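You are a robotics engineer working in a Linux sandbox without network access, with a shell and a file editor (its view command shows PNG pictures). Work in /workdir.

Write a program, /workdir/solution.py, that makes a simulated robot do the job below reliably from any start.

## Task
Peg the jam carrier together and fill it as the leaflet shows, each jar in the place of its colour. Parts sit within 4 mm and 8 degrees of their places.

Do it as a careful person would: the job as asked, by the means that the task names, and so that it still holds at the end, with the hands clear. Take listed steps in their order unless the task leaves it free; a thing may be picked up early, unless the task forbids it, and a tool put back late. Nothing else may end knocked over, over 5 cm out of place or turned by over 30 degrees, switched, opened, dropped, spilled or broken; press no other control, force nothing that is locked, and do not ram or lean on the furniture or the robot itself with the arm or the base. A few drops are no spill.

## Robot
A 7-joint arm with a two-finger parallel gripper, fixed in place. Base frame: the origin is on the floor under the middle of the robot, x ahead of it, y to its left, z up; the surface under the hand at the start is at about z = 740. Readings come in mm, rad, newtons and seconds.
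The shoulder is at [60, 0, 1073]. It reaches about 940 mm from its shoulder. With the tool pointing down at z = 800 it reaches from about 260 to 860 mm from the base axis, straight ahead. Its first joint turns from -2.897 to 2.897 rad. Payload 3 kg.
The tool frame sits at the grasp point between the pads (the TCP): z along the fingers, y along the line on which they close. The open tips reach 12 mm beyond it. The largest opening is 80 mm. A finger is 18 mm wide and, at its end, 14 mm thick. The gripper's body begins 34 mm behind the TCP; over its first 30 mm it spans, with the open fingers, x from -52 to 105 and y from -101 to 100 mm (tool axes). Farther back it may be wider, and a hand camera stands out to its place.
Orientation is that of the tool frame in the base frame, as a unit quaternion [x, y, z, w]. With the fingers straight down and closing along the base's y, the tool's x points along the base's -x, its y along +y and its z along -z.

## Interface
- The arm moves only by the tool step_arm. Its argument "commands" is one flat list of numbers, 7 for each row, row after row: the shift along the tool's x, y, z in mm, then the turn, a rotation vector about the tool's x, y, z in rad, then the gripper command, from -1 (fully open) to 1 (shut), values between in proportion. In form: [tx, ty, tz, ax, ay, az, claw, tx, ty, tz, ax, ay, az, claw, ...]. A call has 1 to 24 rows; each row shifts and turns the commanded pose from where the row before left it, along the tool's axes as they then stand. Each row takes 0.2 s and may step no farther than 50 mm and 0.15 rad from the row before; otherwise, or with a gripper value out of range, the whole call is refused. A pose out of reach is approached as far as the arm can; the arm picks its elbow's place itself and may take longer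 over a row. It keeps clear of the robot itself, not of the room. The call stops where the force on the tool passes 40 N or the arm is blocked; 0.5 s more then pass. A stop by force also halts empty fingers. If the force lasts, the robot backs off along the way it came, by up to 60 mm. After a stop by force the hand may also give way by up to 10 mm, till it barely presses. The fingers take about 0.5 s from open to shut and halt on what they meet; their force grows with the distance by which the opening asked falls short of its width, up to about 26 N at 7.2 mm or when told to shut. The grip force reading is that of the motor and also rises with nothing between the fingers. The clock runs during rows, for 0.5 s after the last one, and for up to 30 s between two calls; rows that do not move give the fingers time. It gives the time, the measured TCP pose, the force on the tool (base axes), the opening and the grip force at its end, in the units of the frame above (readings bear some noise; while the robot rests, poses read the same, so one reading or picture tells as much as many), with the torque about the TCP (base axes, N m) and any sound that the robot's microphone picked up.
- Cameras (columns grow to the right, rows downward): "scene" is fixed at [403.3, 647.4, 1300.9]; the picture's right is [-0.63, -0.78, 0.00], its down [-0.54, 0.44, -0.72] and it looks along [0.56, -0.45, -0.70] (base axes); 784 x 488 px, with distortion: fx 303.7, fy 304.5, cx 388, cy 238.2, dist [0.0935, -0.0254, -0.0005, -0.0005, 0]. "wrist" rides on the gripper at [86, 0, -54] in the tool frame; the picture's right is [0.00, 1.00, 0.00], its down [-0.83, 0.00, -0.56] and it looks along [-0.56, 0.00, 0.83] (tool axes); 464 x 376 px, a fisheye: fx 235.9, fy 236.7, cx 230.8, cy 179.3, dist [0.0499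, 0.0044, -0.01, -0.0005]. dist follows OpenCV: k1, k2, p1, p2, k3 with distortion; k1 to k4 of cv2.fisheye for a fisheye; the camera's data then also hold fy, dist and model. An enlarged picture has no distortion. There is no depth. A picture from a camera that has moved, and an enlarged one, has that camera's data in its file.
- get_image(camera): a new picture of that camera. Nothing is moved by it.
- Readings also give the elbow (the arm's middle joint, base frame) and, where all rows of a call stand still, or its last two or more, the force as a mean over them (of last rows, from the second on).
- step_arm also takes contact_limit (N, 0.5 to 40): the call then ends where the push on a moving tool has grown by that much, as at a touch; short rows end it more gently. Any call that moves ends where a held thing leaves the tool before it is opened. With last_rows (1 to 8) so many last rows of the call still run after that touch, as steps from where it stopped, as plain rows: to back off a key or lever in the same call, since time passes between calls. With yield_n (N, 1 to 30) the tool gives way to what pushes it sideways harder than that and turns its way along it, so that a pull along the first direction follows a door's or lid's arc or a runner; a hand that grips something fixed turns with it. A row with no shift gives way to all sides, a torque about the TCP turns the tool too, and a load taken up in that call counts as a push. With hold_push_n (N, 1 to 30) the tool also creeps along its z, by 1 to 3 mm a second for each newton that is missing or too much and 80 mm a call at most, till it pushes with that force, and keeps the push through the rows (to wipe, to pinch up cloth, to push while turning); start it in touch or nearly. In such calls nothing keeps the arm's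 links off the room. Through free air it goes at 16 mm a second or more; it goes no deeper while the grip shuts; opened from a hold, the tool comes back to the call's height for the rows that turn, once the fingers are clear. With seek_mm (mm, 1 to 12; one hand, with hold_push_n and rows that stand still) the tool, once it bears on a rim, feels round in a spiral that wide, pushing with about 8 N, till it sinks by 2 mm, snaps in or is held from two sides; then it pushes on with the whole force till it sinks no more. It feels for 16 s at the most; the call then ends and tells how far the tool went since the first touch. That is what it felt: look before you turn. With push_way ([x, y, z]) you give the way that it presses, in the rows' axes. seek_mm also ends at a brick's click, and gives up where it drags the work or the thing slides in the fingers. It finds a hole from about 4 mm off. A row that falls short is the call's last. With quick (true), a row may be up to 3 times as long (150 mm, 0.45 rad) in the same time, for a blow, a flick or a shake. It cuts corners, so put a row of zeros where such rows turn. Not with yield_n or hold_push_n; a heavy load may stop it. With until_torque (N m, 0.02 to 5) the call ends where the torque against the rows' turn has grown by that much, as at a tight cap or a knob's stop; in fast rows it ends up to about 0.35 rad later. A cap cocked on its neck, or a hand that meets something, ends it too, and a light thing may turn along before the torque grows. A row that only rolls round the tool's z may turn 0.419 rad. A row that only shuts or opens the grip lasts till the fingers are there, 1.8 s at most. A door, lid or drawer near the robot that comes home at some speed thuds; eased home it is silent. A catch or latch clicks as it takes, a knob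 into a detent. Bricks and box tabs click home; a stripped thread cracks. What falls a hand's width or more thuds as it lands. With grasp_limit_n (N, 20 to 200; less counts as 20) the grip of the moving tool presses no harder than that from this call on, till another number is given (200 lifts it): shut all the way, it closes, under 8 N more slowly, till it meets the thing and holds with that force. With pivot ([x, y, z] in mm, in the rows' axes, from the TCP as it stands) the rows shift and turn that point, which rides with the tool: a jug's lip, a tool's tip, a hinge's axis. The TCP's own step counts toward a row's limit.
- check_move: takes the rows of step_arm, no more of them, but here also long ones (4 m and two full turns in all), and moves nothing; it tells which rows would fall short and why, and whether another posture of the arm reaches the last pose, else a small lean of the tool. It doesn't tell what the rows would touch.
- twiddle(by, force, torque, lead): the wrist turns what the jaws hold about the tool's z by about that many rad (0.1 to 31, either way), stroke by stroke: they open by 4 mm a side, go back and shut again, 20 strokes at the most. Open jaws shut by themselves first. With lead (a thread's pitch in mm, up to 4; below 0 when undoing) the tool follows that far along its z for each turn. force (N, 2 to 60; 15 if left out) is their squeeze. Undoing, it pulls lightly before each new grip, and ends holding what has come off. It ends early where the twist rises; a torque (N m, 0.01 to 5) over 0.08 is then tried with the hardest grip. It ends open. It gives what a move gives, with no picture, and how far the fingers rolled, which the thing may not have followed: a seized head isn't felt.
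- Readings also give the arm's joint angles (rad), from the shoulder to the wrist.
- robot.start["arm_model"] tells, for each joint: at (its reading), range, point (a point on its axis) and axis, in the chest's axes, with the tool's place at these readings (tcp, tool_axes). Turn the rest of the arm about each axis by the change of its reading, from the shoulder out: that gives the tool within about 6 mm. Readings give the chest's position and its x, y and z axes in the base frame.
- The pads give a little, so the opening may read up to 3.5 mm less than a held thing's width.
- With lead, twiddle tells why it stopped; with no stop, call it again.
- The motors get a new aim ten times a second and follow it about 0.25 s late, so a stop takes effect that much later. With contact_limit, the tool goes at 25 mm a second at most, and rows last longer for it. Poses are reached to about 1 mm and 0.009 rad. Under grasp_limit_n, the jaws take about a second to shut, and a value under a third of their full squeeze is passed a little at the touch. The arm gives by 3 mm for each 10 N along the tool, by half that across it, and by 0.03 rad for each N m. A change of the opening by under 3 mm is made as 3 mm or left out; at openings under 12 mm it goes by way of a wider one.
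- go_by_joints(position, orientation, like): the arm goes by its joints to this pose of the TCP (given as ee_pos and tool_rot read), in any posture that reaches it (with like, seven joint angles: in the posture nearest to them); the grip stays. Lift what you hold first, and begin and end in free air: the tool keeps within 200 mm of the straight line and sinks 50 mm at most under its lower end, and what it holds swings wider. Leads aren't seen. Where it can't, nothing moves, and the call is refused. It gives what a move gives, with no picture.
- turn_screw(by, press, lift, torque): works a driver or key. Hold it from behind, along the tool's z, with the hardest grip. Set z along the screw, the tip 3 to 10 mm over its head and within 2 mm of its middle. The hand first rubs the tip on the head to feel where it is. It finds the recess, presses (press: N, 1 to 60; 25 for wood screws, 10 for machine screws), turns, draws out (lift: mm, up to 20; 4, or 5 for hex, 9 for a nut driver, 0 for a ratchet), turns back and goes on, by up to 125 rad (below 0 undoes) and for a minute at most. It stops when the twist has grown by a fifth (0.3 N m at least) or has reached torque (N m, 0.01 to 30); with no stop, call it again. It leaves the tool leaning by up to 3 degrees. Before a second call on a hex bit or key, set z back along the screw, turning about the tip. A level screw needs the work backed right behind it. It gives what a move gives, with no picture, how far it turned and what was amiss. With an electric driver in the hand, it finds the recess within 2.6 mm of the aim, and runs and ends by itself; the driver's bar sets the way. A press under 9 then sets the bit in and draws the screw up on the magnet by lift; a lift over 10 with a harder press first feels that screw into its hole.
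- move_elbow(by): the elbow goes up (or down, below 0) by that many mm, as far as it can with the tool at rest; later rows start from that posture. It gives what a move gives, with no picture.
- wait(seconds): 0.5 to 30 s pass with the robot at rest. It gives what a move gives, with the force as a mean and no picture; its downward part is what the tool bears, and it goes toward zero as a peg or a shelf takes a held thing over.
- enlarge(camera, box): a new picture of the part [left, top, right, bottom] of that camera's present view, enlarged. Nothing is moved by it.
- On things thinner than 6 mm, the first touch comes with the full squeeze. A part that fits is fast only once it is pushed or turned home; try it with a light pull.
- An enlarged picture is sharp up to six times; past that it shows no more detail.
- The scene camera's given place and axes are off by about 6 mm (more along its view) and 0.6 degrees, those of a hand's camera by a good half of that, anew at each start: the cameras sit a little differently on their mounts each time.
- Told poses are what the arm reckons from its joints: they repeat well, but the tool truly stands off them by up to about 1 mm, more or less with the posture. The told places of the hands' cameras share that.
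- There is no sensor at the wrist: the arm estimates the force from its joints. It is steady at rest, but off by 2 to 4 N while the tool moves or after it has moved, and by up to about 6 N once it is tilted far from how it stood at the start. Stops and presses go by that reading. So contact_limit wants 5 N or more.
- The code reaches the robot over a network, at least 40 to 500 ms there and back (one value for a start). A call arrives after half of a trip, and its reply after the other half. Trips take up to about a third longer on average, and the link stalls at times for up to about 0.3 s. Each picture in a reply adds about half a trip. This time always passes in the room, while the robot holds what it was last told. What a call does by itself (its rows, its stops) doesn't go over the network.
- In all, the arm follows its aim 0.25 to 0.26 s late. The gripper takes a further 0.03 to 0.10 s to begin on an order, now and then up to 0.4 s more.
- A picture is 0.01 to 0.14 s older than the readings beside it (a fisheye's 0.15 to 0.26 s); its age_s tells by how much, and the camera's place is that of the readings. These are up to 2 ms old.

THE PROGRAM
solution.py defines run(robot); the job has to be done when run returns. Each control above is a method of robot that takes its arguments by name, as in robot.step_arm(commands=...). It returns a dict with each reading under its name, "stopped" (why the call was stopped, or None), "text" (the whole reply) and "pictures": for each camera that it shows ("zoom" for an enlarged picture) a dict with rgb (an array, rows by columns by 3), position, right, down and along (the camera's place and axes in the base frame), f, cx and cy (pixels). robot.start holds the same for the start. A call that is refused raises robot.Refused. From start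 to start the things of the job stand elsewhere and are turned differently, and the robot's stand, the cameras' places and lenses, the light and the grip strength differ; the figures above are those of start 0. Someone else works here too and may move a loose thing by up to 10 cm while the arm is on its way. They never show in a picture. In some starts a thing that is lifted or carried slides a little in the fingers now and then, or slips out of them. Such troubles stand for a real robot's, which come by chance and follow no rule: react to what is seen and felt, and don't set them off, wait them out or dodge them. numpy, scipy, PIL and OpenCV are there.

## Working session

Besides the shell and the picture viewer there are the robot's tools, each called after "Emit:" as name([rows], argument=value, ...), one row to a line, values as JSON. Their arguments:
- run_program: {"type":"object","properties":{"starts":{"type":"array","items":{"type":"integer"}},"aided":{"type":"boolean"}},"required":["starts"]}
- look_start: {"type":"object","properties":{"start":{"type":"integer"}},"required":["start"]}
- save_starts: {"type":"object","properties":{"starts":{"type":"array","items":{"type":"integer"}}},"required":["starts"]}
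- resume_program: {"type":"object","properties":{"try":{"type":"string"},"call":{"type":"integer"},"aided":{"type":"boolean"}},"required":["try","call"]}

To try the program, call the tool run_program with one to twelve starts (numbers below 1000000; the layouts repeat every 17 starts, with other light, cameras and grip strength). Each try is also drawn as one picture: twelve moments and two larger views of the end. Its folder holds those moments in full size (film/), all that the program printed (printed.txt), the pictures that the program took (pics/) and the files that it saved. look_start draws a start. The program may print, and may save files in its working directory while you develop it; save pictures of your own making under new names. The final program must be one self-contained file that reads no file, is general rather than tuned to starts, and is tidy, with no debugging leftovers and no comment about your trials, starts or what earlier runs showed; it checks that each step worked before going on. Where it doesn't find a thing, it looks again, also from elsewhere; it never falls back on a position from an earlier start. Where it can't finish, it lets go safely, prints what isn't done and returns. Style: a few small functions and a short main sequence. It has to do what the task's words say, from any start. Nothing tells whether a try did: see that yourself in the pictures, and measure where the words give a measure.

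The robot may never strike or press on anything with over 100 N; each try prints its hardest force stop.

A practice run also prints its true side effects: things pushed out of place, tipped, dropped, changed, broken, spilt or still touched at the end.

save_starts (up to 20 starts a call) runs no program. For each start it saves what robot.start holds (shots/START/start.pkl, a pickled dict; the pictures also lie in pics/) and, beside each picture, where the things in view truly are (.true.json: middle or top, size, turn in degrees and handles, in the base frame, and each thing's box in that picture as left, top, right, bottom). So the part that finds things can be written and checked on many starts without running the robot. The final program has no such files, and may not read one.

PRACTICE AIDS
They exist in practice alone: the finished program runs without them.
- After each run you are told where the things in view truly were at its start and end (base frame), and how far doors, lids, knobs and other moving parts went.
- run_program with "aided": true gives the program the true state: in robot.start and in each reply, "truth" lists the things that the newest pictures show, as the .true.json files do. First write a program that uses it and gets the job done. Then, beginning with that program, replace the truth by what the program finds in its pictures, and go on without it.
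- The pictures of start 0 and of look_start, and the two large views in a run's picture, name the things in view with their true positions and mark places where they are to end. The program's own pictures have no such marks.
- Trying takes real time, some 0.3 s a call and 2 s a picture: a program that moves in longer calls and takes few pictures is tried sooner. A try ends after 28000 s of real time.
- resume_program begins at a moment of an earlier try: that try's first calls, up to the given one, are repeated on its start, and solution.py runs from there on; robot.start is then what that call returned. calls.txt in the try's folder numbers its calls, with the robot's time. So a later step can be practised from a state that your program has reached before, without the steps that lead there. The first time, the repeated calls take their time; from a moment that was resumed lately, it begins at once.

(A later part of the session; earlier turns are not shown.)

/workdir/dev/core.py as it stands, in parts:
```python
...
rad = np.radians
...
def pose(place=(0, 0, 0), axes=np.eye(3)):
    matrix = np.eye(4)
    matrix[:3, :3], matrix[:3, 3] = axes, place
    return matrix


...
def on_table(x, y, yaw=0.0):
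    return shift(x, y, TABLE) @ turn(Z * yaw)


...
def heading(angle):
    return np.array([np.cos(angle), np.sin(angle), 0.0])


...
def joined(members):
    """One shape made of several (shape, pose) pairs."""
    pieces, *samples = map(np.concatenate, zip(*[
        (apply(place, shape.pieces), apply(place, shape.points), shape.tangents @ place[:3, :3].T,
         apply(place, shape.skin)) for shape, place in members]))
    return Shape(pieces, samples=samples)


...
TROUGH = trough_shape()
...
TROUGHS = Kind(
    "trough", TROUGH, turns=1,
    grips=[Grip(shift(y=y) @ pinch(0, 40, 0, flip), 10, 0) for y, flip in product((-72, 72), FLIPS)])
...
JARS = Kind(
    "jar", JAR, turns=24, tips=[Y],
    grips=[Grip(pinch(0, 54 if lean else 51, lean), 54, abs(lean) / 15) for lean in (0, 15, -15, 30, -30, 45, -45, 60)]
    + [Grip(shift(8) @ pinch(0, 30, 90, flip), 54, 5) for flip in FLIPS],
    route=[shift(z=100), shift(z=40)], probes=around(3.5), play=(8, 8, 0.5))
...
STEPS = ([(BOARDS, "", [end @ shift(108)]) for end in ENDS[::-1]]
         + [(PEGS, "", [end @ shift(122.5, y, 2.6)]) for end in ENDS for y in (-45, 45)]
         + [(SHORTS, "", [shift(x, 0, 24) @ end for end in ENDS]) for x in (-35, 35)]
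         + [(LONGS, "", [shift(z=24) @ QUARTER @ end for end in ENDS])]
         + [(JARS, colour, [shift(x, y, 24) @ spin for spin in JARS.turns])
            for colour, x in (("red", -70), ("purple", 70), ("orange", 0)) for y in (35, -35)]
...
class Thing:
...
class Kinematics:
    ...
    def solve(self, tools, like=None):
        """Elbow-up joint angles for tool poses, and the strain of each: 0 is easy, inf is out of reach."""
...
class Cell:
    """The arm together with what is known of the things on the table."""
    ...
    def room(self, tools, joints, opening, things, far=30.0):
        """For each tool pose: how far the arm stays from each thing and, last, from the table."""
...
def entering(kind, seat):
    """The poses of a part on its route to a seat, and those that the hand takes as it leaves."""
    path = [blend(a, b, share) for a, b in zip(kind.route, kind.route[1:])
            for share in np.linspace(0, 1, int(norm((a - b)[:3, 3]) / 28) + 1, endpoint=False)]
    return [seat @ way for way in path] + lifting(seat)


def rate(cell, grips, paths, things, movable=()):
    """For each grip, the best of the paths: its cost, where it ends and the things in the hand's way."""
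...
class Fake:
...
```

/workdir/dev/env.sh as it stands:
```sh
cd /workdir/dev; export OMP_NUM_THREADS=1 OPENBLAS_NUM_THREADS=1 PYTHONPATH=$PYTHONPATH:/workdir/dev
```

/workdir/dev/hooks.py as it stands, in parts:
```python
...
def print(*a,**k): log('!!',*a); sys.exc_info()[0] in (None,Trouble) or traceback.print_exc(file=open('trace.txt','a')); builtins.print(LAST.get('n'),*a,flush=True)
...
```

Emit:
run_program(starts=[57,58,59,60,61,62,63,64,65,66])

```text
start 57: the program ran to its end; ended at 1757 s after 983 calls; force stops 0; side effects: none; picture: runs/043_start57/film.png
truly, at the start (base frame, mm): carrier trough middle [541.0, 354.0, 770.0], turned -43.0 degrees; end board middle [165.0, 613.0, 826.0], turned -44.0 degrees; short divider middle [226.0, 553.0, 763.0], turned -44.0 degrees; end board middle [195.0, 584.0, 826.0], turned -44.0 degrees; short divider middle [255.0, 525.0, 763.0], turned -44.0 degrees; long divider middle [283.0, 497.0, 763.0], turned 46.0 degrees; handle bar middle [465.0, 242.0, 746.0], turned -47.0 degrees; peg middle [398.0, 494.0, 766.0], turned 118.0 degrees; peg middle [288.0, 721.0, 766.0], turned 146.0 degrees; peg middle [405.0, 536.0, 766.0], turned -117.0 degrees; peg middle [142.0, 724.0, 766.0], turned 158.0 degrees; peg middle [480.0, 585.0, 766.0], turned 176.0 degrees; peg middle [464.0, 750.0, 766.0], turned -152.0 degrees; strawberry jam jar middle [691.0, 135.0, 773.0], turned -158.0 degrees; strawberry jam jar middle [857.0, 265.0, 773.0], turned -43.0 degrees; peach jam jar middle [601.0, 70.0, 773.0], turned -49.0 degrees
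truly, at the end (base frame, mm): carrier trough middle [541.0, 355.0, 770.0], turned -42.0 degrees; end board middle [621.0, 283.0, 821.0], turned 138.0 degrees; short divider middle [567.0, 333.0, 782.0], turned 138.0 degrees; end board middle [461.0, 428.0, 821.0], turned -42.0 degrees; short divider middle [516.0, 379.0, 782.0], turned -42.0 degrees; long divider middle [541.0, 356.0, 782.0], turned 138.0 degrees; handle bar middle [541.0, 355.0, 877.0], turned -42.0 degrees; peg middle [480.0, 471.0, 769.0], turned 138.0 degrees; peg middle [419.0, 405.0, 769.0], turned 138.0 degrees; peg middle [450.0, 437.0, 889.0], turned -42.0 degrees; peg middle [602.0, 239.0, 769.0], turned -42.0 degrees; peg middle [630.0, 273.0, 889.0], turned -42.0 degrees; strawberry jam jar middle [512.0, 427.0, 797.0], turned -30.0 degrees; strawberry jam jar middle [465.0, 377.0, 797.0], turned 9.0 degrees; peach jam jar middle [519.0, 329.0, 797.0], turned -61.0 degrees; peach jam jar middle [565.0, 382.0, 797.0], turned -39.0 degrees
the arm stopped: stopped in row 3: the held thing left the tool; the commanded pose is now the measured one; trying again
the arm stopped: the held thing left the tool; the commanded pose is now the measured one; trying again
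The carrier is pegged together and filled.

start 58: the program ran to its end; ended at 466 s after 225 calls; force stops 0; side effects: none; picture: runs/043_start58/film.png
truly, at the start (base frame, mm): carrier trough middle [443.0, 377.0, 770.0], turned -44.0 degrees; end board middle [130.0, 624.0, 826.0], turned -47.0 degrees; short divider middle [189.0, 561.0, 763.0], turned -47.0 degrees; end board middle [159.0, 593.0, 826.0], turned -47.0 degrees; short divider middle [217.0, 532.0, 763.0], turned -47.0 degrees; long divider middle [244.0, 503.0, 763.0], turned 43.0 degrees; handle bar middle [536.0, 449.0, 746.0], turned -45.0 degrees; peg middle [245.0, 751.0, 766.0], turned 25.0 degrees; peg middle [100.0, 681.0, 766.0], turned -112.0 degrees; peg middle [442.0, 607.0, 766.0], turned -65.0 degrees; peg middle [534.0, 573.0, 766.0], turned -88.0 degrees; peg middle [550.0, 499.0, 766.0], turned -148.0 degrees; peg middle [383.0, 830.0, 766.0], turned -145.0 degrees; strawberry jam jar middle [766.0, 326.0, 773.0], turned 169.0 degrees; strawberry jam jar middle [674.0, -44.0, 773.0], turned -119.0 degrees; peach jam jar middle [724.0, 101.0, 773.0], turned 56.0 degrees
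truly, at the end (base frame, mm): carrier trough middle [442.0, 378.0, 770.0], turned -44.0 degrees; end board middle [521.0, 303.0, 821.0], turned 136.0 degrees; short divider middle [189.0, 561.0, 763.0], turned -47.0 degrees; end board middle [365.0, 454.0, 821.0], turned -44.0 degrees; short divider middle [217.0, 532.0, 763.0], turned -47.0 degrees; long divider middle [244.0, 503.0, 763.0], turned 43.0 degrees; handle bar middle [653.0, 340.0, 746.0], turned -60.0 degrees; peg middle [245.0, 751.0, 766.0], turned 25.0 degrees; peg middle [100.0, 681.0, 766.0], turned -112.0 degrees; peg middle [442.0, 607.0, 766.0], turned -65.0 degrees; peg middle [534.0, 573.0, 767.0], turned -87.0 degrees; peg middle [500.0, 261.0, 769.0], turned 136.0 degrees; peg middle [383.0, 830.0, 766.0], turned -145.0 degrees; strawberry jam jar middle [766.0, 326.0, 773.0], turned 169.0 degrees; strawberry jam jar middle [674.0, -44.0, 773.0], turned -119.0 degrees; peach jam jar middle [724.0, 101.0, 773.0], turned 56.0 degrees
there is no clear way; trying again
there is no clear way; trying again
there is no clear way; trying again
there is no clear way. Not done: peg, peg, peg, short divider, short divider, long divider, red jar, red jar, purple jar, purple jar, orange jar, orange jar, handle, peg, peg.

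start 59: the program ran to its end; ended at 1489 s after 872 calls; force stops 0; side effects: none; picture: runs/043_start59/film.png
truly, at the start (base frame, mm): carrier trough middle [574.0, 272.0, 770.0], turned -142.0 degrees; end board middle [170.0, 534.0, 826.0], turned -43.0 degrees; short divider middle [233.0, 475.0, 763.0], turned -43.0 degrees; end board middle [201.0, 505.0, 826.0], turned -43.0 degrees; short divider middle [262.0, 448.0, 763.0], turned -43.0 degrees; long divider middle [291.0, 421.0, 763.0], turned 47.0 degrees; handle bar middle [397.0, 167.0, 746.0], turned 128.0 degrees; peg middle [593.0, 469.0, 766.0], turned 133.0 degrees; peg middle [425.0, 362.0, 766.0], turned -117.0 degrees; peg middle [499.0, 471.0, 766.0], turned -6.0 degrees; peg middle [130.0, 678.0, 766.0], turned 83.0 degrees; peg middle [465.0, 505.0, 766.0], turned -133.0 degrees; peg middle [421.0, 462.0, 766.0], turned 92.0 degrees; strawberry jam jar middle [596.0, 73.0, 773.0], turned -50.0 degrees; strawberry jam jar middle [739.0, -84.0, 773.0], turned -7.0 degrees; peach jam jar middle [708.0, 23.0, 773.0], turned -116.0 degrees
truly, at the end (base frame, mm): carrier trough middle [490.0, 256.0, 770.0], turned -45.0 degrees; end board middle [568.0, 179.0, 821.0], turned 135.0 degrees; short divider middle [515.0, 231.0, 782.0], turned 135.0 degrees; end board middle [413.0, 333.0, 821.0], turned -45.0 degrees; short divider middle [466.0, 280.0, 782.0], turned -45.0 degrees; long divider middle [491.0, 255.0, 782.0], turned 135.0 degrees; handle bar middle [491.0, 256.0, 877.0], turned -45.0 degrees; peg middle [546.0, 137.0, 769.0], turned 135.0 degrees; peg middle [577.0, 169.0, 889.0], turned -45.0 degrees; peg middle [403.0, 342.0, 889.0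], turned 135.0 degrees; peg middle [435.0, 374.0, 769.0], turned -45.0 degrees; peg middle [371.0, 310.0, 769.0], turned 135.0 degrees; strawberry jam jar middle [465.0, 330.0, 797.0], turned -114.0 degrees; strawberry jam jar middle [415.0, 281.0, 797.0], turned -54.0 degrees; peach jam jar middle [465.0, 232.0, 797.0], turned -87.0 degrees; peach jam jar middle [516.0, 281.0, 797.0], turned 176.0 degrees
The carrier is pegged together and filled.

start 60: the program ran to its end; ended at 915 s after 570 calls; force stops 0; side effects: none; picture: runs/043_start60/film.png
truly, at the start (base frame, mm): carrier trough middle [449.0, 281.0, 770.0], turned -45.0 degrees; end board middle [122.0, 542.0, 826.0], turned -52.0 degrees; short divider middle [174.0, 474.0, 763.0], turned -52.0 degrees; end board middle [147.0, 509.0, 826.0], turned -52.0 degrees; short divider middle [199.0, 443.0, 763.0], turned -52.0 degrees; long divider middle [223.0, 411.0, 763.0], turned 38.0 degrees; handle bar middle [392.0, 114.0, 746.0], turned -46.0 degrees; peg middle [517.0, 684.0, 766.0], turned 140.0 degrees; peg middle [536.0, 507.0, 766.0], turned 12.0 degrees; peg middle [508.0, 377.0, 766.0], turned -31.0 degrees; peg middle [457.0, 712.0, 766.0], turned -69.0 degrees; peg middle [467.0, 666.0, 766.0], turned -17.0 degrees; peg middle [550.0, 403.0, 766.0], turned 64.0 degrees; strawberry jam jar middle [818.0, -91.0, 773.0], turned 107.0 degrees; strawberry jam jar middle [593.0, 86.0, 773.0], turned -173.0 degrees; peach jam jar middle [841.0, 16.0, 773.0], turned 81.0 degrees
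truly, at the end (base frame, mm): carrier trough middle [447.0, 278.0, 770.0], turned -45.0 degrees; end board middle [525.0, 201.0, 821.0], turned 136.0 degrees; short divider middle [472.0, 253.0, 782.0], turned -45.0 degrees; end board middle [370.0, 354.0, 821.0], turned -45.0 degrees; short divider middle [422.0, 302.0, 782.0], turned 135.0 degrees; long divider middle [447.0, 277.0, 782.0], turned 135.0 degrees; handle bar middle [392.0, 114.0, 746.0], turned -46.0 degrees; peg middle [517.0, 684.0, 766.0], turned 140.0 degrees; peg middle [566.0, 224.0, 769.0], turned 136.0 degrees; peg middle [467.0, 666.0, 766.0], turned -17.0 degrees; peg middle [503.0, 160.0, 769.0], turned -44.0 degrees; strawberry jam jar middle [372.0, 304.0, 797.0], turned -166.0 degrees; strawberry jam jar middle [422.0, 352.0, 797.0], turned 124.0 degrees; peach jam jar middle [841.0, 16.0, 773.0], turned 81.0 degrees; peach jam jar middle [634.0, 321.0, 773.0], turned -119.0 degrees; grape jam jar middle [521.0, 254.0, 797.0], turned -95.0 degrees
the hand cannot get to the place of the jar; trying again
the hand cannot get to the place of the jar; trying again
the hand cannot get to the place of the jar; trying again
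the hand cannot get to the place of the jar. Not done: purple jar, orange jar, orange jar, handle, peg, peg.

start 61: the program ran to its end; ended at 1396 s after 778 calls; force stops 0; side effects: none; picture: runs/043_start61/film.png
truly, at the start (base frame, mm): carrier trough middle [466.0, 389.0, 770.0], turned -32.0 degrees; end board middle [59.0, 580.0, 826.0], turned -43.0 degrees; short divider middle [122.0, 522.0, 763.0], turned -43.0 degrees; end board middle [90.0, 551.0, 826.0], turned -43.0 degrees; short divider middle [152.0, 495.0, 763.0], turned -43.0 degrees; long divider middle [181.0, 467.0, 763.0], turned 47.0 degrees; handle bar middle [309.0, 241.0, 746.0], turned -35.0 degrees; peg middle [151.0, 723.0, 766.0], turned 87.0 degrees; peg middle [104.0, 706.0, 766.0], turned 134.0 degrees; peg middle [367.0, 573.0, 766.0], turned 59.0 degrees; peg middle [389.0, 654.0, 766.0], turned -163.0 degrees; peg middle [332.0, 322.0, 766.0], turned -74.0 degrees; peg middle [291.0, 478.0, 766.0], turned 57.0 degrees; strawberry jam jar middle [574.0, 133.0, 773.0], turned 42.0 degrees; strawberry jam jar middle [695.0, 301.0, 773.0], turned 157.0 degrees; peach jam jar middle [843.0, 226.0, 773.0], turned -178.0 degrees
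truly, at the end (base frame, mm): carrier trough middle [465.0, 391.0, 770.0], turned -32.0 degrees; end board middle [558.0, 333.0, 821.0], turned 148.0 degrees; short divider middle [495.0, 372.0, 782.0], turned -32.0 degrees; end board middle [374.0, 448.0, 821.0], turned -32.0 degrees; short divider middle [436.0, 409.0, 782.0], turned 148.0 degrees; long divider middle [466.0, 391.0, 782.0], turned 148.0 degrees; handle bar middle [466.0, 390.0, 877.0], turned -32.0 degrees; peg middle [570.0, 325.0, 889.0], turned -32.0 degrees; peg middle [363.0, 456.0, 889.0], turned -32.0 degrees; peg middle [593.0, 363.0, 769.0], turned -32.0 degrees; peg middle [337.0, 418.0, 769.0], turned 148.0 degrees; peg middle [546.0, 287.0, 769.0], turned -32.0 degrees; peg middle [385.0, 494.0, 769.0], turned -32.0 degrees; strawberry jam jar middle [387.0, 399.0, 797.0], turned -48.0 degrees; strawberry jam jar middle [425.0, 458.0, 797.0], turned 100.0 degrees; peach jam jar middle [448.0, 361.0, 797.0], turned 7.0 degrees
The carrier is pegged together and filled.

start 62: the program ran to its end; ended at 1752 s after 1073 calls; force stops 0; side effects: none; picture: runs/043_start62/film.png
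truly, at the start (base frame, mm): carrier trough middle [469.0, 347.0, 770.0], turned -35.0 degrees; end board middle [176.0, 580.0, 826.0], turned -45.0 degrees; short divider middle [237.0, 519.0, 763.0], turned -45.0 degrees; end board middle [206.0, 550.0, 826.0], turned -45.0 degrees; short divider middle [265.0, 490.0, 763.0], turned -45.0 degrees; long divider middle [293.0, 462.0, 763.0], turned 45.0 degrees; handle bar middle [381.0, 238.0, 746.0], turned -42.0 degrees; peg middle [417.0, 708.0, 766.0], turned 143.0 degrees; peg middle [541.0, 500.0, 766.0], turned -42.0 degrees; peg middle [515.0, 622.0, 766.0], turned -138.0 degrees; peg middle [464.0, 790.0, 766.0], turned 37.0 degrees; peg middle [144.0, 679.0, 766.0], turned -165.0 degrees; peg middle [545.0, 570.0, 766.0], turned 31.0 degrees; strawberry jam jar middle [694.0, 254.0, 773.0], turned -107.0 degrees; strawberry jam jar middle [789.0, 141.0, 773.0], turned -19.0 degrees; peach jam jar middle [536.0, 107.0, 773.0], turned 102.0 degrees
truly, at the end (base frame, mm): carrier trough middle [510.0, 347.0, 770.0], turned -59.0 degrees; end board middle [565.0, 253.0, 821.0], turned 121.0 degrees; short divider middle [527.0, 316.0, 782.0], turned -59.0 degrees; end board middle [454.0, 440.0, 821.0], turned -59.0 degrees; short divider middle [492.0, 377.0, 782.0], turned 121.0 degrees; long divider middle [510.0, 346.0, 782.0], turned 121.0 degrees; handle bar middle [509.0, 347.0, 877.0], turned -59.0 degrees; peg middle [408.0, 430.0, 769.0], turned -59.0 degrees; peg middle [534.0, 219.0, 769.0], turned -59.0 degrees; peg middle [571.0, 241.0, 889.0], turned -59.0 degrees; peg middle [446.0, 452.0, 889.0], turned -59.0 degrees; peg middle [486.0, 476.0, 769.0], turned 121.0 degrees; strawberry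 jam jar middle [503.0, 426.0, 797.0], turned 20.0 degrees; strawberry jam jar middle [444.0, 389.0, 797.0], turned 74.0 degrees; peach jam jar middle [481.0, 328.0, 797.0], turned 76.0 degrees; peach jam jar middle [540.0, 366.0, 797.0], turned 70.0 degrees
the arm stopped: stopped in row 3: the held thing left the tool; the commanded pose is now the measured one; trying again
the arm stopped: stopped in row 3: the held thing left the tool; the commanded pose is now the measured one; trying again
The carrier is pegged together and filled.

start 63: the program ran to its end; ended at 1663 s after 1092 calls; force stops 2, the hardest at 40 N; side effects: none; picture: runs/043_start63/film.png
truly, at the start (base frame, mm): carrier trough middle [343.0, 377.0, 770.0], turned -43.0 degrees; end board middle [14.0, 671.0, 826.0], turned -47.0 degrees; short divider middle [72.0, 608.0, 763.0], turned -47.0 degrees; end board middle [42.0, 640.0, 826.0], turned -47.0 degrees; short divider middle [99.0, 578.0, 763.0], turned -47.0 degrees; long divider middle [126.0, 549.0, 763.0], turned 43.0 degrees; handle bar middle [232.0, 279.0, 746.0], turned -54.0 degrees; peg middle [217.0, 849.0, 766.0], turned -35.0 degrees; peg middle [175.0, 792.0, 766.0], turned 68.0 degrees; peg middle [429.0, 574.0, 766.0], turned 114.0 degrees; peg middle [45.0, 795.0, 766.0], turned 84.0 degrees; peg middle [9.0, 737.0, 766.0], turned 140.0 degrees; peg middle [363.0, 612.0, 766.0], turned 112.0 degrees; strawberry jam jar middle [591.0, 376.0, 773.0], turned 169.0 degrees; strawberry jam jar middle [444.0, 106.0, 773.0], turned -78.0 degrees; peach jam jar middle [676.0, 68.0, 773.0], turned 120.0 degrees
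truly, at the end (base frame, mm): carrier trough middle [335.0, 382.0, 770.0], turned -43.0 degrees; end board middle [415.0, 308.0, 821.0], turned 137.0 degrees; short divider middle [361.0, 358.0, 782.0], turned -43.0 degrees; end board middle [255.0, 456.0, 821.0], turned -43.0 degrees; short divider middle [309.0, 405.0, 782.0], turned 137.0 degrees; long divider middle [335.0, 381.0, 782.0], turned 137.0 degrees; handle bar middle [335.0, 382.0, 877.0], turned -43.0 degrees; peg middle [425.0, 298.0, 889.0], turned 137.0 degrees; peg middle [275.0, 498.0, 769.0], turned -43.0 degrees; peg middle [395.0, 265.0, 769.0], turned 137.0 degrees; peg middle [244.0, 466.0, 889.0], turned -43.0 degrees; peg middle [214.0, 432.0, 769.0], turned -43.0 degrees; peg middle [456.0, 331.0, 769.0], turned 137.0 degrees; strawberry jam jar middle [307.0, 456.0, 797.0], turned 87.0 degrees; strawberry jam jar middle [259.0, 404.0, 797.0], turned -78.0 degrees; peach jam jar middle [311.0, 357.0, 797.0], turned -178.0 degrees
the handle has slid in the fingers; trying again
the short divider did not go in; trying again
The carrier is pegged together and filled.

start 64: the program ran to its end; ended at 1419 s after 901 calls; force stops 0; side effects: none; picture: runs/043_start64/film.png
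truly, at the start (base frame, mm): carrier trough middle [677.0, -53.0, 770.0], turned 15.0 degrees; end board middle [558.0, 306.0, 826.0], turned -86.0 degrees; short divider middle [564.0, 220.0, 763.0], turned -86.0 degrees; end board middle [561.0, 264.0, 826.0], turned -86.0 degrees; short divider middle [567.0, 180.0, 763.0], turned -86.0 degrees; long divider middle [570.0, 140.0, 763.0], turned 4.0 degrees; handle bar middle [475.0, -61.0, 746.0], turned -92.0 degrees; peg middle [628.0, 388.0, 766.0], turned 9.0 degrees; peg middle [564.0, 364.0, 766.0], turned 143.0 degrees; peg middle [705.0, 105.0, 766.0], turned 173.0 degrees; peg middle [817.0, 109.0, 766.0], turned -101.0 degrees; peg middle [687.0, 361.0, 766.0], turned -39.0 degrees; peg middle [770.0, 296.0, 766.0], turned -67.0 degrees; strawberry jam jar middle [519.0, -324.0, 773.0], turned -21.0 degrees; strawberry jam jar middle [696.0, -572.0, 773.0], turned 55.0 degrees; peach jam jar middle [675.0, -372.0, 773.0], turned 60.0 degrees
truly, at the end (base frame, mm): carrier trough middle [657.0, -72.0, 770.0], turned 69.0 degrees; end board middle [619.0, -174.0, 821.0], turned 69.0 degrees; short divider middle [645.0, -104.0, 782.0], turned -111.0 degrees; end board middle [696.0, 30.0, 821.0], turned -111.0 degrees; short divider middle [670.0, -39.0, 782.0], turned 69.0 degrees; long divider middle [657.0, -71.0, 782.0], turned 69.0 degrees; handle bar middle [658.0, -72.0, 877.0], turned 69.0 degrees; peg middle [701.0, 43.0, 889.0], turned -111.0 degrees; peg middle [615.0, -187.0, 889.0], turned -111.0 degrees; peg middle [572.0, -171.0, 769.0], turned -111.0 degrees; peg middle [656.0, -203.0, 769.0], turned 69.0 degrees; peg middle [658.0, 59.0, 769.0], turned 69.0 degrees; peg middle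 [743.0, 27.0, 769.0], turned -111.0 degrees; strawberry jam jar middle [714.0, -18.0, 797.0], turned 84.0 degrees; strawberry jam jar middle [649.0, 7.0, 797.0], turned 109.0 degrees; peach jam jar middle [690.0, -83.0, 797.0], turned -104.0 degrees
the jar is not where it was; trying again
The carrier is pegged together and filled.

start 65: the program ran to its end; ended at 1519 s after 857 calls; force stops 2, the hardest at 81 N; side effects: none; picture: runs/043_start65/film.png
truly, at the start (base frame, mm): carrier trough middle [485.0, 283.0, 770.0], turned -45.0 degrees; end board middle [182.0, 545.0, 826.0], turned -49.0 degrees; short divider middle [239.0, 480.0, 763.0], turned -49.0 degrees; end board middle [210.0, 513.0, 826.0], turned -49.0 degrees; short divider middle [265.0, 450.0, 763.0], turned -49.0 degrees; long divider middle [291.0, 420.0, 763.0], turned 41.0 degrees; handle bar middle [424.0, 176.0, 746.0], turned -47.0 degrees; peg middle [484.0, 661.0, 766.0], turned -62.0 degrees; peg middle [420.0, 692.0, 766.0], turned 11.0 degrees; peg middle [554.0, 498.0, 766.0], turned 121.0 degrees; peg middle [291.0, 287.0, 766.0], turned 138.0 degrees; peg middle [244.0, 674.0, 766.0], turned 38.0 degrees; peg middle [313.0, 667.0, 766.0], turned 58.0 degrees; strawberry jam jar middle [569.0, 39.0, 773.0], turned 21.0 degrees; strawberry jam jar middle [729.0, 289.0, 773.0], turned 112.0 degrees; peach jam jar middle [691.0, 140.0, 773.0], turned -165.0 degrees
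truly, at the end (base frame, mm): carrier trough middle [476.0, 268.0, 770.0], turned -43.0 degrees; end board middle [556.0, 195.0, 821.0], turned 137.0 degrees; short divider middle [502.0, 244.0, 782.0], turned -43.0 degrees; end board middle [395.0, 342.0, 821.0], turned -43.0 degrees; short divider middle [450.0, 292.0, 782.0], turned -43.0 degrees; long divider middle [476.0, 268.0, 782.0], turned -43.0 degrees; handle bar middle [424.0, 176.0, 746.0], turned -47.0 degrees; peg middle [416.0, 384.0, 769.0], turned 137.0 degrees; peg middle [420.0, 692.0, 766.0], turned 11.0 degrees; peg middle [597.0, 218.0, 769.0], turned 137.0 degrees; peg middle [536.0, 152.0, 769.0], turned -43.0 degrees; peg middle [244.0, 674.0, 766.0], turned 38.0 degrees; peg middle [355.0, 318.0, 769.0], turned 137.0 degrees; strawberry jam jar middle [400.0, 291.0, 797.0], turned -70.0 degrees; strawberry jam jar middle [447.0, 340.0, 797.0], turned -135.0 degrees; peach jam jar middle [691.0, 140.0, 773.0], turned -165.0 degrees
the arm stopped: stopped in row 3: the held thing left the tool; the commanded pose is now the measured one; trying again
the fingers missed the peg; trying again
the arm stopped: stopped in row 3: the held thing left the tool; the commanded pose is now the measured one; trying again
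the arm stopped: stopped in row 3: the held thing left the tool; the commanded pose is now the measured one; trying again
the short divider has slid in the fingers; trying again
the hand cannot get to the place of the jar; trying again
the hand cannot get to the place of the jar; trying again
the hand cannot get to the place of the jar; trying again
the hand cannot get to the place of the jar. Not done: purple jar, orange jar, orange jar, handle, peg, peg.

start 66: the program ran to its end; ended at 1267 s after 878 calls; force stops 0; side effects: none; picture: runs/043_start66/film.png
truly, at the start (base frame, mm): carrier trough middle [452.0, 305.0, 770.0], turned -48.0 degrees; end board middle [98.0, 552.0, 826.0], turned -38.0 degrees; short divider middle [166.0, 500.0, 763.0], turned -38.0 degrees; end board middle [131.0, 527.0, 826.0], turned -38.0 degrees; short divider middle [197.0, 475.0, 763.0], turned -38.0 degrees; long divider middle [229.0, 451.0, 763.0], turned 52.0 degrees; handle bar middle [480.0, 52.0, 746.0], turned -63.0 degrees; peg middle [517.0, 497.0, 766.0], turned -152.0 degrees; peg middle [223.0, 666.0, 766.0], turned 19.0 degrees; peg middle [239.0, 718.0, 766.0], turned 156.0 degrees; peg middle [467.0, 506.0, 766.0], turned -64.0 degrees; peg middle [558.0, 452.0, 766.0], turned 170.0 degrees; peg middle [579.0, 357.0, 766.0], turned -60.0 degrees; strawberry jam jar middle [640.0, -90.0, 773.0], turned -111.0 degrees; strawberry jam jar middle [890.0, 195.0, 773.0], turned -47.0 degrees; peach jam jar middle [743.0, 40.0, 773.0], turned 120.0 degrees
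truly, at the end (base frame, mm): carrier trough middle [459.0, 299.0, 770.0], turned -47.0 degrees; end board middle [533.0, 219.0, 821.0], turned 133.0 degrees; short divider middle [482.0, 274.0, 782.0], turned -47.0 degrees; end board middle [385.0, 377.0, 821.0], turned -47.0 degrees; short divider middle [435.0, 325.0, 782.0], turned 133.0 degrees; long divider middle [458.0, 299.0, 782.0], turned -47.0 degrees; handle bar middle [459.0, 298.0, 877.0], turned -47.0 degrees; peg middle [342.0, 357.0, 769.0], turned -47.0 degrees; peg middle [542.0, 209.0, 889.0], turned 133.0 degrees; peg middle [375.0, 387.0, 889.0], turned -47.0 degrees; peg middle [408.0, 419.0, 769.0], turned -47.0 degrees; peg middle [575.0, 239.0, 769.0], turned 133.0 degrees; peg middle [510.0, 178.0, 769.0], turned 133.0 degrees; strawberry jam jar middle [385.0, 327.0, 797.0], turned -113.0 degrees; strawberry jam jar middle [436.0, 373.0, 797.0], turned 69.0 degrees; peach jam jar middle [485.0, 324.0, 797.0], turned -10.0 degrees
the arm stopped: stopped in row 3: the held thing left the tool; the commanded pose is now the measured one; trying again
the jar is not where it was; trying again
the arm stopped: stopped in row 3: the held thing left the tool; the commanded pose is now the measured one; trying again
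The carrier is pegged together and filled.
```

```bash
cd /workdir/dev; . ./env.sh; cat t15.py; cat pv.py | head -40; cat mp.py; tail -12 ../runs/043_start58/calls.txt; ls ../runs/043_start58
```

```text
import core
from data import *
K={k.name:k for k in (TROUGHS,BOARDS,JARS,HANDLES,RACKS,BLOCKS,LEAFLETS,SHORTS,LONGS,PEGS)}
def go(i):
    d=dataset(i); T=truth_things(d); cell=Cell(Fake(i)); L,cell.outline=pickle.load(open(f'surv{i}.pkl','rb')); log=[]; t0=time.time()
    for n,p,c,l in L:
        t=Thing(K[n],p); t.colour=c; t.lost=l; cell.things.append(t)
        if n=='peg' and not l and p[2,2]>.5: t.pose=min((u for u in T if u.kind is PEGS),key=lambda u:norm(u.middle-t.middle)).pose
    cell.carrier=cell.things[0]; cell.arm.aim=pose()
    def locate(c,t):
        if t.lost: t.pose=max((u for u in T if u.kind is PEGS),key=lambda u:min(norm(u.middle[:2]-p[:2,3]) for n,p,_,l in L if not l)).pose; t.lost=False
        return t
    def pick(c,t,plan): c.held=t; c.pinch=plan.grip; c.grip=plan.grip.pose; log.append('%s%d:%.1f'%(t.kind.name[:2],[*(g is plan.grip for g in t.kind.grips),True].index(True),plan.cost))
    def put(c,p): log[-1]+='>(%d,%d°)'%(norm(p[:2,3]-c.held.pose[:2,3]),np.degrees(norm(rotvec(inv(p)@c.held.pose))))*1; c.held.pose=p; c.held=None
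    def withdraw(c): c.held=None
    core.locate,core.pick,core.put_down,core.insert,core.release=locate,pick,put,lambda c,s:0,lambda c,s:withdraw(c)
    try:
        make_room(cell); log.append('|')
        for s in STEPS: install(cell,*s)
    except Trouble as t:
        log.append('FAIL '+str(t)); pickle.dump(([(t.kind.name,t.pose,t.colour,t.lost,t.shape) for t in cell.things],cell.outline,cell.site.pose if cell.site else None),open(f'/tmp/fail{i}.pkl','wb'))
    print(i,*log,round(time.time()-t0),flush=True)
for i in map(int,sys.argv[1:]): go(i)
import core,json,glob
from core import *
K={k.name:k for k in (TROUGHS,BOARDS,JARS,HANDLES,RACKS,BLOCKS,LEAFLETS,SHORTS,LONGS,PEGS)}
def state(run,n):
    d=pickle.load(open(f'/workdir/runs/{run}/state{n}.pkl','rb')); T=[]
    for nm,p,c,l in d['things']:
        t=Thing(K.get(nm,PEGS),p); t.colour,t.lost=c,l; T.append(t)
    T[0].shape=joined([(TROUGH,pose())]+[(K[n].shape,s) for n,s in d['seated']]); d['T']=T
    return d
def pic(run,n,d,width=0):
    f=f'/workdir/runs/{run}/pics/{n:03d}_zoom'; p=json.load(open(f+'.json')); p['rgb']=cv2.imread(f+'.png')[...,::-1].copy()
    tool=told_pose(p)@inv(d['arm']['camera'])
    return View(p,tool,width,SimpleNamespace(pose=d['arm']['mount']))
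import sys,cv2,numpy as np,glob
run=sys.argv[1]; F=sorted(glob.glob(f'/workdir/runs/{run}/pics/*zoom.png'),key=lambda f:int(f.split('/')[-1].split('_')[0])); w=int(sys.argv[2]); cols=int(sys.argv[3])
idx=[i for a in sys.argv[4:] for i in (range(*map(int,a.split(':'))) if ':' in a else [int(a)])]
ims=[cv2.putText(cv2.resize(cv2.imread(F[i]),(w,w),interpolation=cv2.INTER_AREA),str(i%len(F)),(3,14),0,.5,(255,255,255),2) for i in idx]
ims+=[ims[0]*0]*(-len(ims)%cols); cv2.imwrite('/tmp/a.jpg',np.vstack([np.hstack(ims[i:i+cols]) for i in range(0,len(ims),cols)])); print(len(F))
214 355.4 s step_arm
215 356.7 s step_arm
216 357.6 s step_arm
217 359.0 s step_arm
218 360.3 s step_arm
219 361.2 s step_arm
220 382.1 s step_arm
221 406.8 s step_arm
222 429.0 s step_arm
223 453.8 s step_arm
224 454.8 s step_arm
225 465.9 s step_arm
calls.txt
film
film.png
pics
printed.txt
solution.py
```

View /workdir/runs/043_start58/film.png

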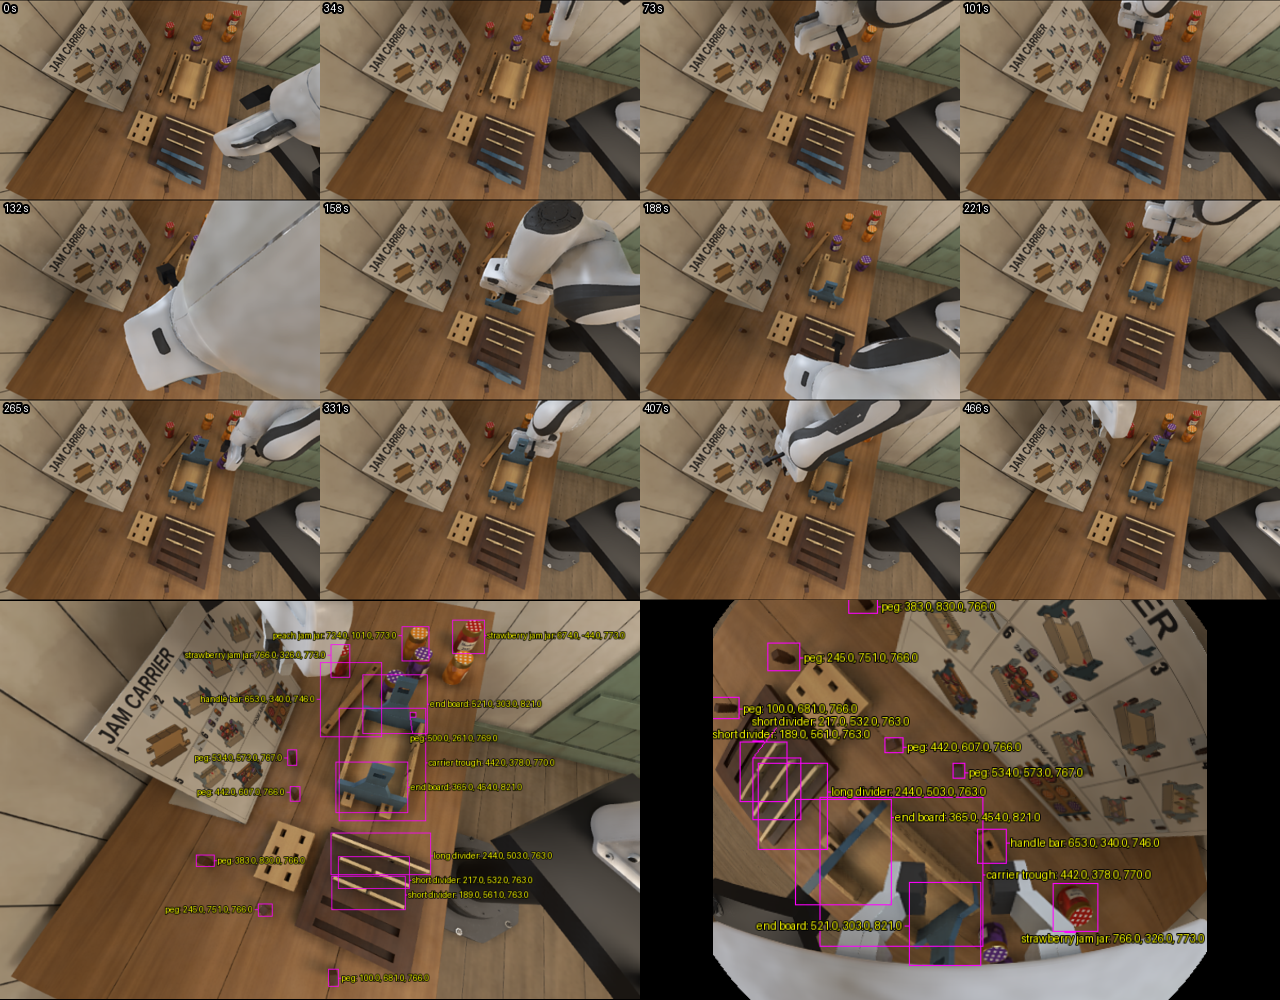

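```bash
cd /workdir/dev; . ./env.sh; cat data.py | head -40; cat > t50.py <<'E'
import core
from data import *
np.set_printoptions(precision=2,suppress=True,linewidth=150)
for i,C in ((9,on_table(447,278,rad(-45))),(14,on_table(476,268,rad(-43)))):
    cell=Cell(Fake(i)); kind,_,seats=STEPS[12]
    for spin in (0,1,2):
        sh=joined([(TROUGH,pose())]+[(k.shape,s[spin if k is JARS else 0]) for k,_,s in STEPS[:12]])
        car=Thing(TROUGHS,C,sh); cell.things=[car]; cell.carrier=car
        puts=rate(cell,kind.grips,[entering(kind,C@s) for s in seats],[car]); print(i,spin,np.array([p.cost for p in puts]))
    for g,grip in enumerate(kind.grips[:7]):
        row=[]
        for k,s in enumerate(seats):
            ways=np.array(entering(kind,C@s))@grip.pose; j,st=cell.arm.kinematics.solve(ways)
            r=cell.room(ways,j,grip.opening,[car],20.).min(0)[0]
            if r>-1.5: row.append('%d:%.1f/%.1f'%(k*15,r,st.max()))
        print('  grip',g,*row)
E
python3 t50.py
```

```text
from core import *
import json,glob
from util import mont
def dataset(i):
    f=sorted(glob.glob(f'/workdir/runs/01[56]_start{i}/data.pkl'))[-1]; d=pickle.load(open(f,'rb'))
    mount=SimpleNamespace(pose=d['mount'])
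    for k in ('survey','cal','pegs'): d[k]=[View(p,p['tool'],80,mount) for p in d[k]]
    tr={}
    for cam in ('scene','wrist'):
        for t in json.load(open(f'/workdir/shots/{i}/pics/000_{cam}.true.json'))['things']: tr[(t['name'],tuple(t['centre']))]=t
    for t in d.get('truth',[]): tr[(t['name'],tuple(t['centre']))]=t
    d['truth']=list(tr.values()); d['mount']=mount
    return d
9 0 [ inf  inf  inf  inf  inf 1.65  inf  inf  inf  inf]
9 1 [ inf  inf  inf  inf  inf 1.65  inf  inf  inf  inf]
9 2 [ inf  inf  inf  inf  inf 1.65  inf  inf  inf  inf]
  grip 0
  grip 1 255:0.0/0.3
  grip 2 75:0.0/0.0
  grip 3 255:-1.1/inf
  grip 4 30:1.6/inf 45:3.0/inf 60:3.0/inf 75:-1.1/inf
  grip 5 210:0.5/0.4 225:2.8/0.6 240:2.8/inf 255:-0.2/inf
  grip 6 45:2.8/inf 60:2.8/inf 75:-0.2/inf
14 0 [inf inf inf inf inf inf inf inf inf inf]
14 1 [inf inf inf inf inf inf inf inf inf inf]
14 2 [ inf  inf  inf  inf  inf 1.93  inf  inf  inf  inf]
  grip 0
  grip 1 255:0.0/inf
  grip 2 75:0.0/0.0
  grip 3 255:-1.1/inf
  grip 4 30:1.6/inf 45:3.0/inf 60:3.0/inf 75:-1.1/0.5
  grip 5 210:0.5/0.4 225:2.8/inf 240:2.8/inf 255:-0.2/inf
  grip 6 45:2.8/inf 60:2.8/inf 75:-0.2/inf
```

```bash
cd /workdir/dev; . ./env.sh; cat > t51.py <<'E'
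# cost of every step over the range of sites
import core
from data import *
cell=Cell(Fake(9)); sh0=cell.arm.kinematics.shoulder
def table(steps,which,ds=(370,410,450,490,530,570,610,650,690),As=(-30,-15,0,15,30)):
    out={}
    for n in which:
        kind,col,seats=steps[n]; sh=joined([(TROUGH,pose())]+[(k.shape,s[0]) for k,_,s in steps[:n]]); rows=[]
        for a in As:
            row=''
            for d in ds:
                C=on_table(*(sh0[:2]+d*heading(rad(40))[:2]),rad(40-90+a)); car=Thing(TROUGHS,C,sh)
                puts=rate(cell,kind.grips,[entering(kind,C@s) for s in seats],[car]); c=[g.cost+p.cost for g,p in zip(kind.grips,puts)]
                row+=' %4.1f/%d'%(min(c),np.isfinite(c).sum()) if min(c)<np.inf else '      -'
            rows.append('  a%+3d'%a+row)
        print(n,kind.name,col,seats[0][:2,3].round(),'\n'+'\n'.join(rows),flush=True)
if __name__=='__main__':
    t0=time.time()
    table(STEPS,(10,12,14)); S=list(STEPS)
    for k in (9,11,13): S[k],S[k+1]=S[k+1],S[k]
    print('near first'); table(S,(10,12,14)); print(time.time()-t0)
E
python3 t51.py
```

```text
10 jar red [-70. -35.] 
  a-30  3.9/1  3.8/1  3.8/1  3.5/1  3.3/1  3.2/1  3.2/1  3.1/1  3.1/3
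  a-15  3.9/1  3.6/1  3.6/2  3.5/1  3.4/2  3.2/2  3.2/2  3.2/2  3.1/3
  a +0  3.8/3  3.5/3  3.4/3  3.4/3  3.3/3  3.3/3  3.2/3  3.2/3  3.2/3
  a+15  3.9/1  3.5/4  3.3/4  3.3/4  3.2/4  3.2/4  3.2/4  3.2/4  3.2/4
  a+30  3.8/3  3.4/4  3.2/4  3.2/4  3.2/4  3.2/4  3.2/4  3.1/4  3.1/4
12 jar purple [ 70. -35.] 
  a-30  4.8/1  4.5/1  4.3/1  4.3/1  4.3/1  4.3/1  4.2/1  4.2/1  3.6/2
  a-15      -  4.6/1  4.4/1  4.4/1  4.4/1  4.3/1  4.3/1  3.6/2  3.3/2
  a +0  5.0/1  4.7/1  4.6/1  4.5/1  4.5/1  4.5/1  3.7/2  3.3/2  3.2/2
  a+15      -      -  4.9/1      -  3.4/2  3.2/2  3.2/2  3.2/2  3.1/3
  a+30      -      -      -  3.5/1  3.3/1  3.2/1  3.2/1  3.1/1  3.1/3
14 jar orange [  0. -35.] 
  a-30  1.2/3  1.0/3  0.9/3  0.9/3  0.9/3  0.9/3  0.9/3  0.9/3  0.9/3
  a-15  1.3/3  1.0/3  0.9/3  0.9/3  0.9/3  0.9/3  0.9/3  0.9/3  0.9/3
  a +0  1.3/3  1.0/3  0.9/3  0.9/3  0.9/3  0.9/3  0.9/3  0.9/3  0.9/3
  a+15  1.3/3  1.0/3  0.9/3  0.9/3  0.9/3  0.9/3  0.9/3  0.9/3  0.9/3
  a+30  1.2/3  1.0/3  0.9/3  0.9/3  0.9/3  0.9/3  0.9/3  0.9/3  0.9/3
Still running in the background as job /tmp/bash_jobs.1000/abc01036d8f2 (pid 14994).
```

```bash
tail -20 /tmp/bash_jobs.1000/abc01036d8f2/stdout
```

```text
near first
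10 jar red [-70.  35.] 
  a-30  3.1/4  3.1/4  3.1/4  3.1/4  3.1/4  3.1/4  3.1/4  3.1/3  3.1/1
  a-15  3.1/4  3.1/4  3.1/4  3.1/4  3.1/4  3.1/4  3.1/3  3.1/3  3.3/1
  a +0  3.1/4  3.1/4  3.1/4  3.1/4  3.0/4  3.0/4  3.0/3  3.0/1  3.3/1
  a+15  3.0/4  3.0/4  3.0/4  3.0/4  3.0/4  3.0/4  3.0/3  3.0/1  3.3/1
  a+30  3.0/4  3.0/4  3.0/4  3.0/4  3.0/4  3.0/4  3.0/3  3.0/1  3.3/1
12 jar purple [70. 35.] 
  a-30  3.1/3  3.1/3  3.1/3  3.1/3  3.0/3  3.0/3  3.0/3  3.0/1  3.6/1
  a-15  3.2/3  3.2/3  3.2/3  3.3/3  3.3/3  3.3/3  3.3/3  3.3/1      -
  a +0  3.6/3  3.6/3  3.7/3  3.7/3  4.1/2  4.1/1  4.1/1      -      -
  a+15  4.1/1  4.1/1  4.1/1  4.1/1  4.1/1  4.1/1  4.1/1  4.1/1      -
  a+30  4.1/1  4.1/1  4.1/1  4.1/1  4.1/1  4.1/1  4.1/1  4.1/1  3.8/1
14 jar orange [ 0. 35.] 
  a-30  0.9/3  0.9/3  0.9/3  0.9/3  0.9/3  0.9/3  0.9/3  0.9/3  0.9/3
  a-15  0.9/3  0.9/3  0.9/3  0.9/3  0.9/3  0.9/3  0.9/3  0.9/3  0.9/3
  a +0  0.9/3  0.9/3  0.9/3  0.9/3  0.9/3  0.9/3  0.9/3  0.9/3  0.9/3
  a+15  0.9/3  0.9/3  0.9/3  0.9/3  0.9/3  0.9/3  0.9/3  0.9/3  0.9/3
  a+30  0.9/3  0.9/3  0.9/3  0.9/3  0.9/3  0.9/3  0.9/3  0.9/3  0.9/3
983.7494843006134
```

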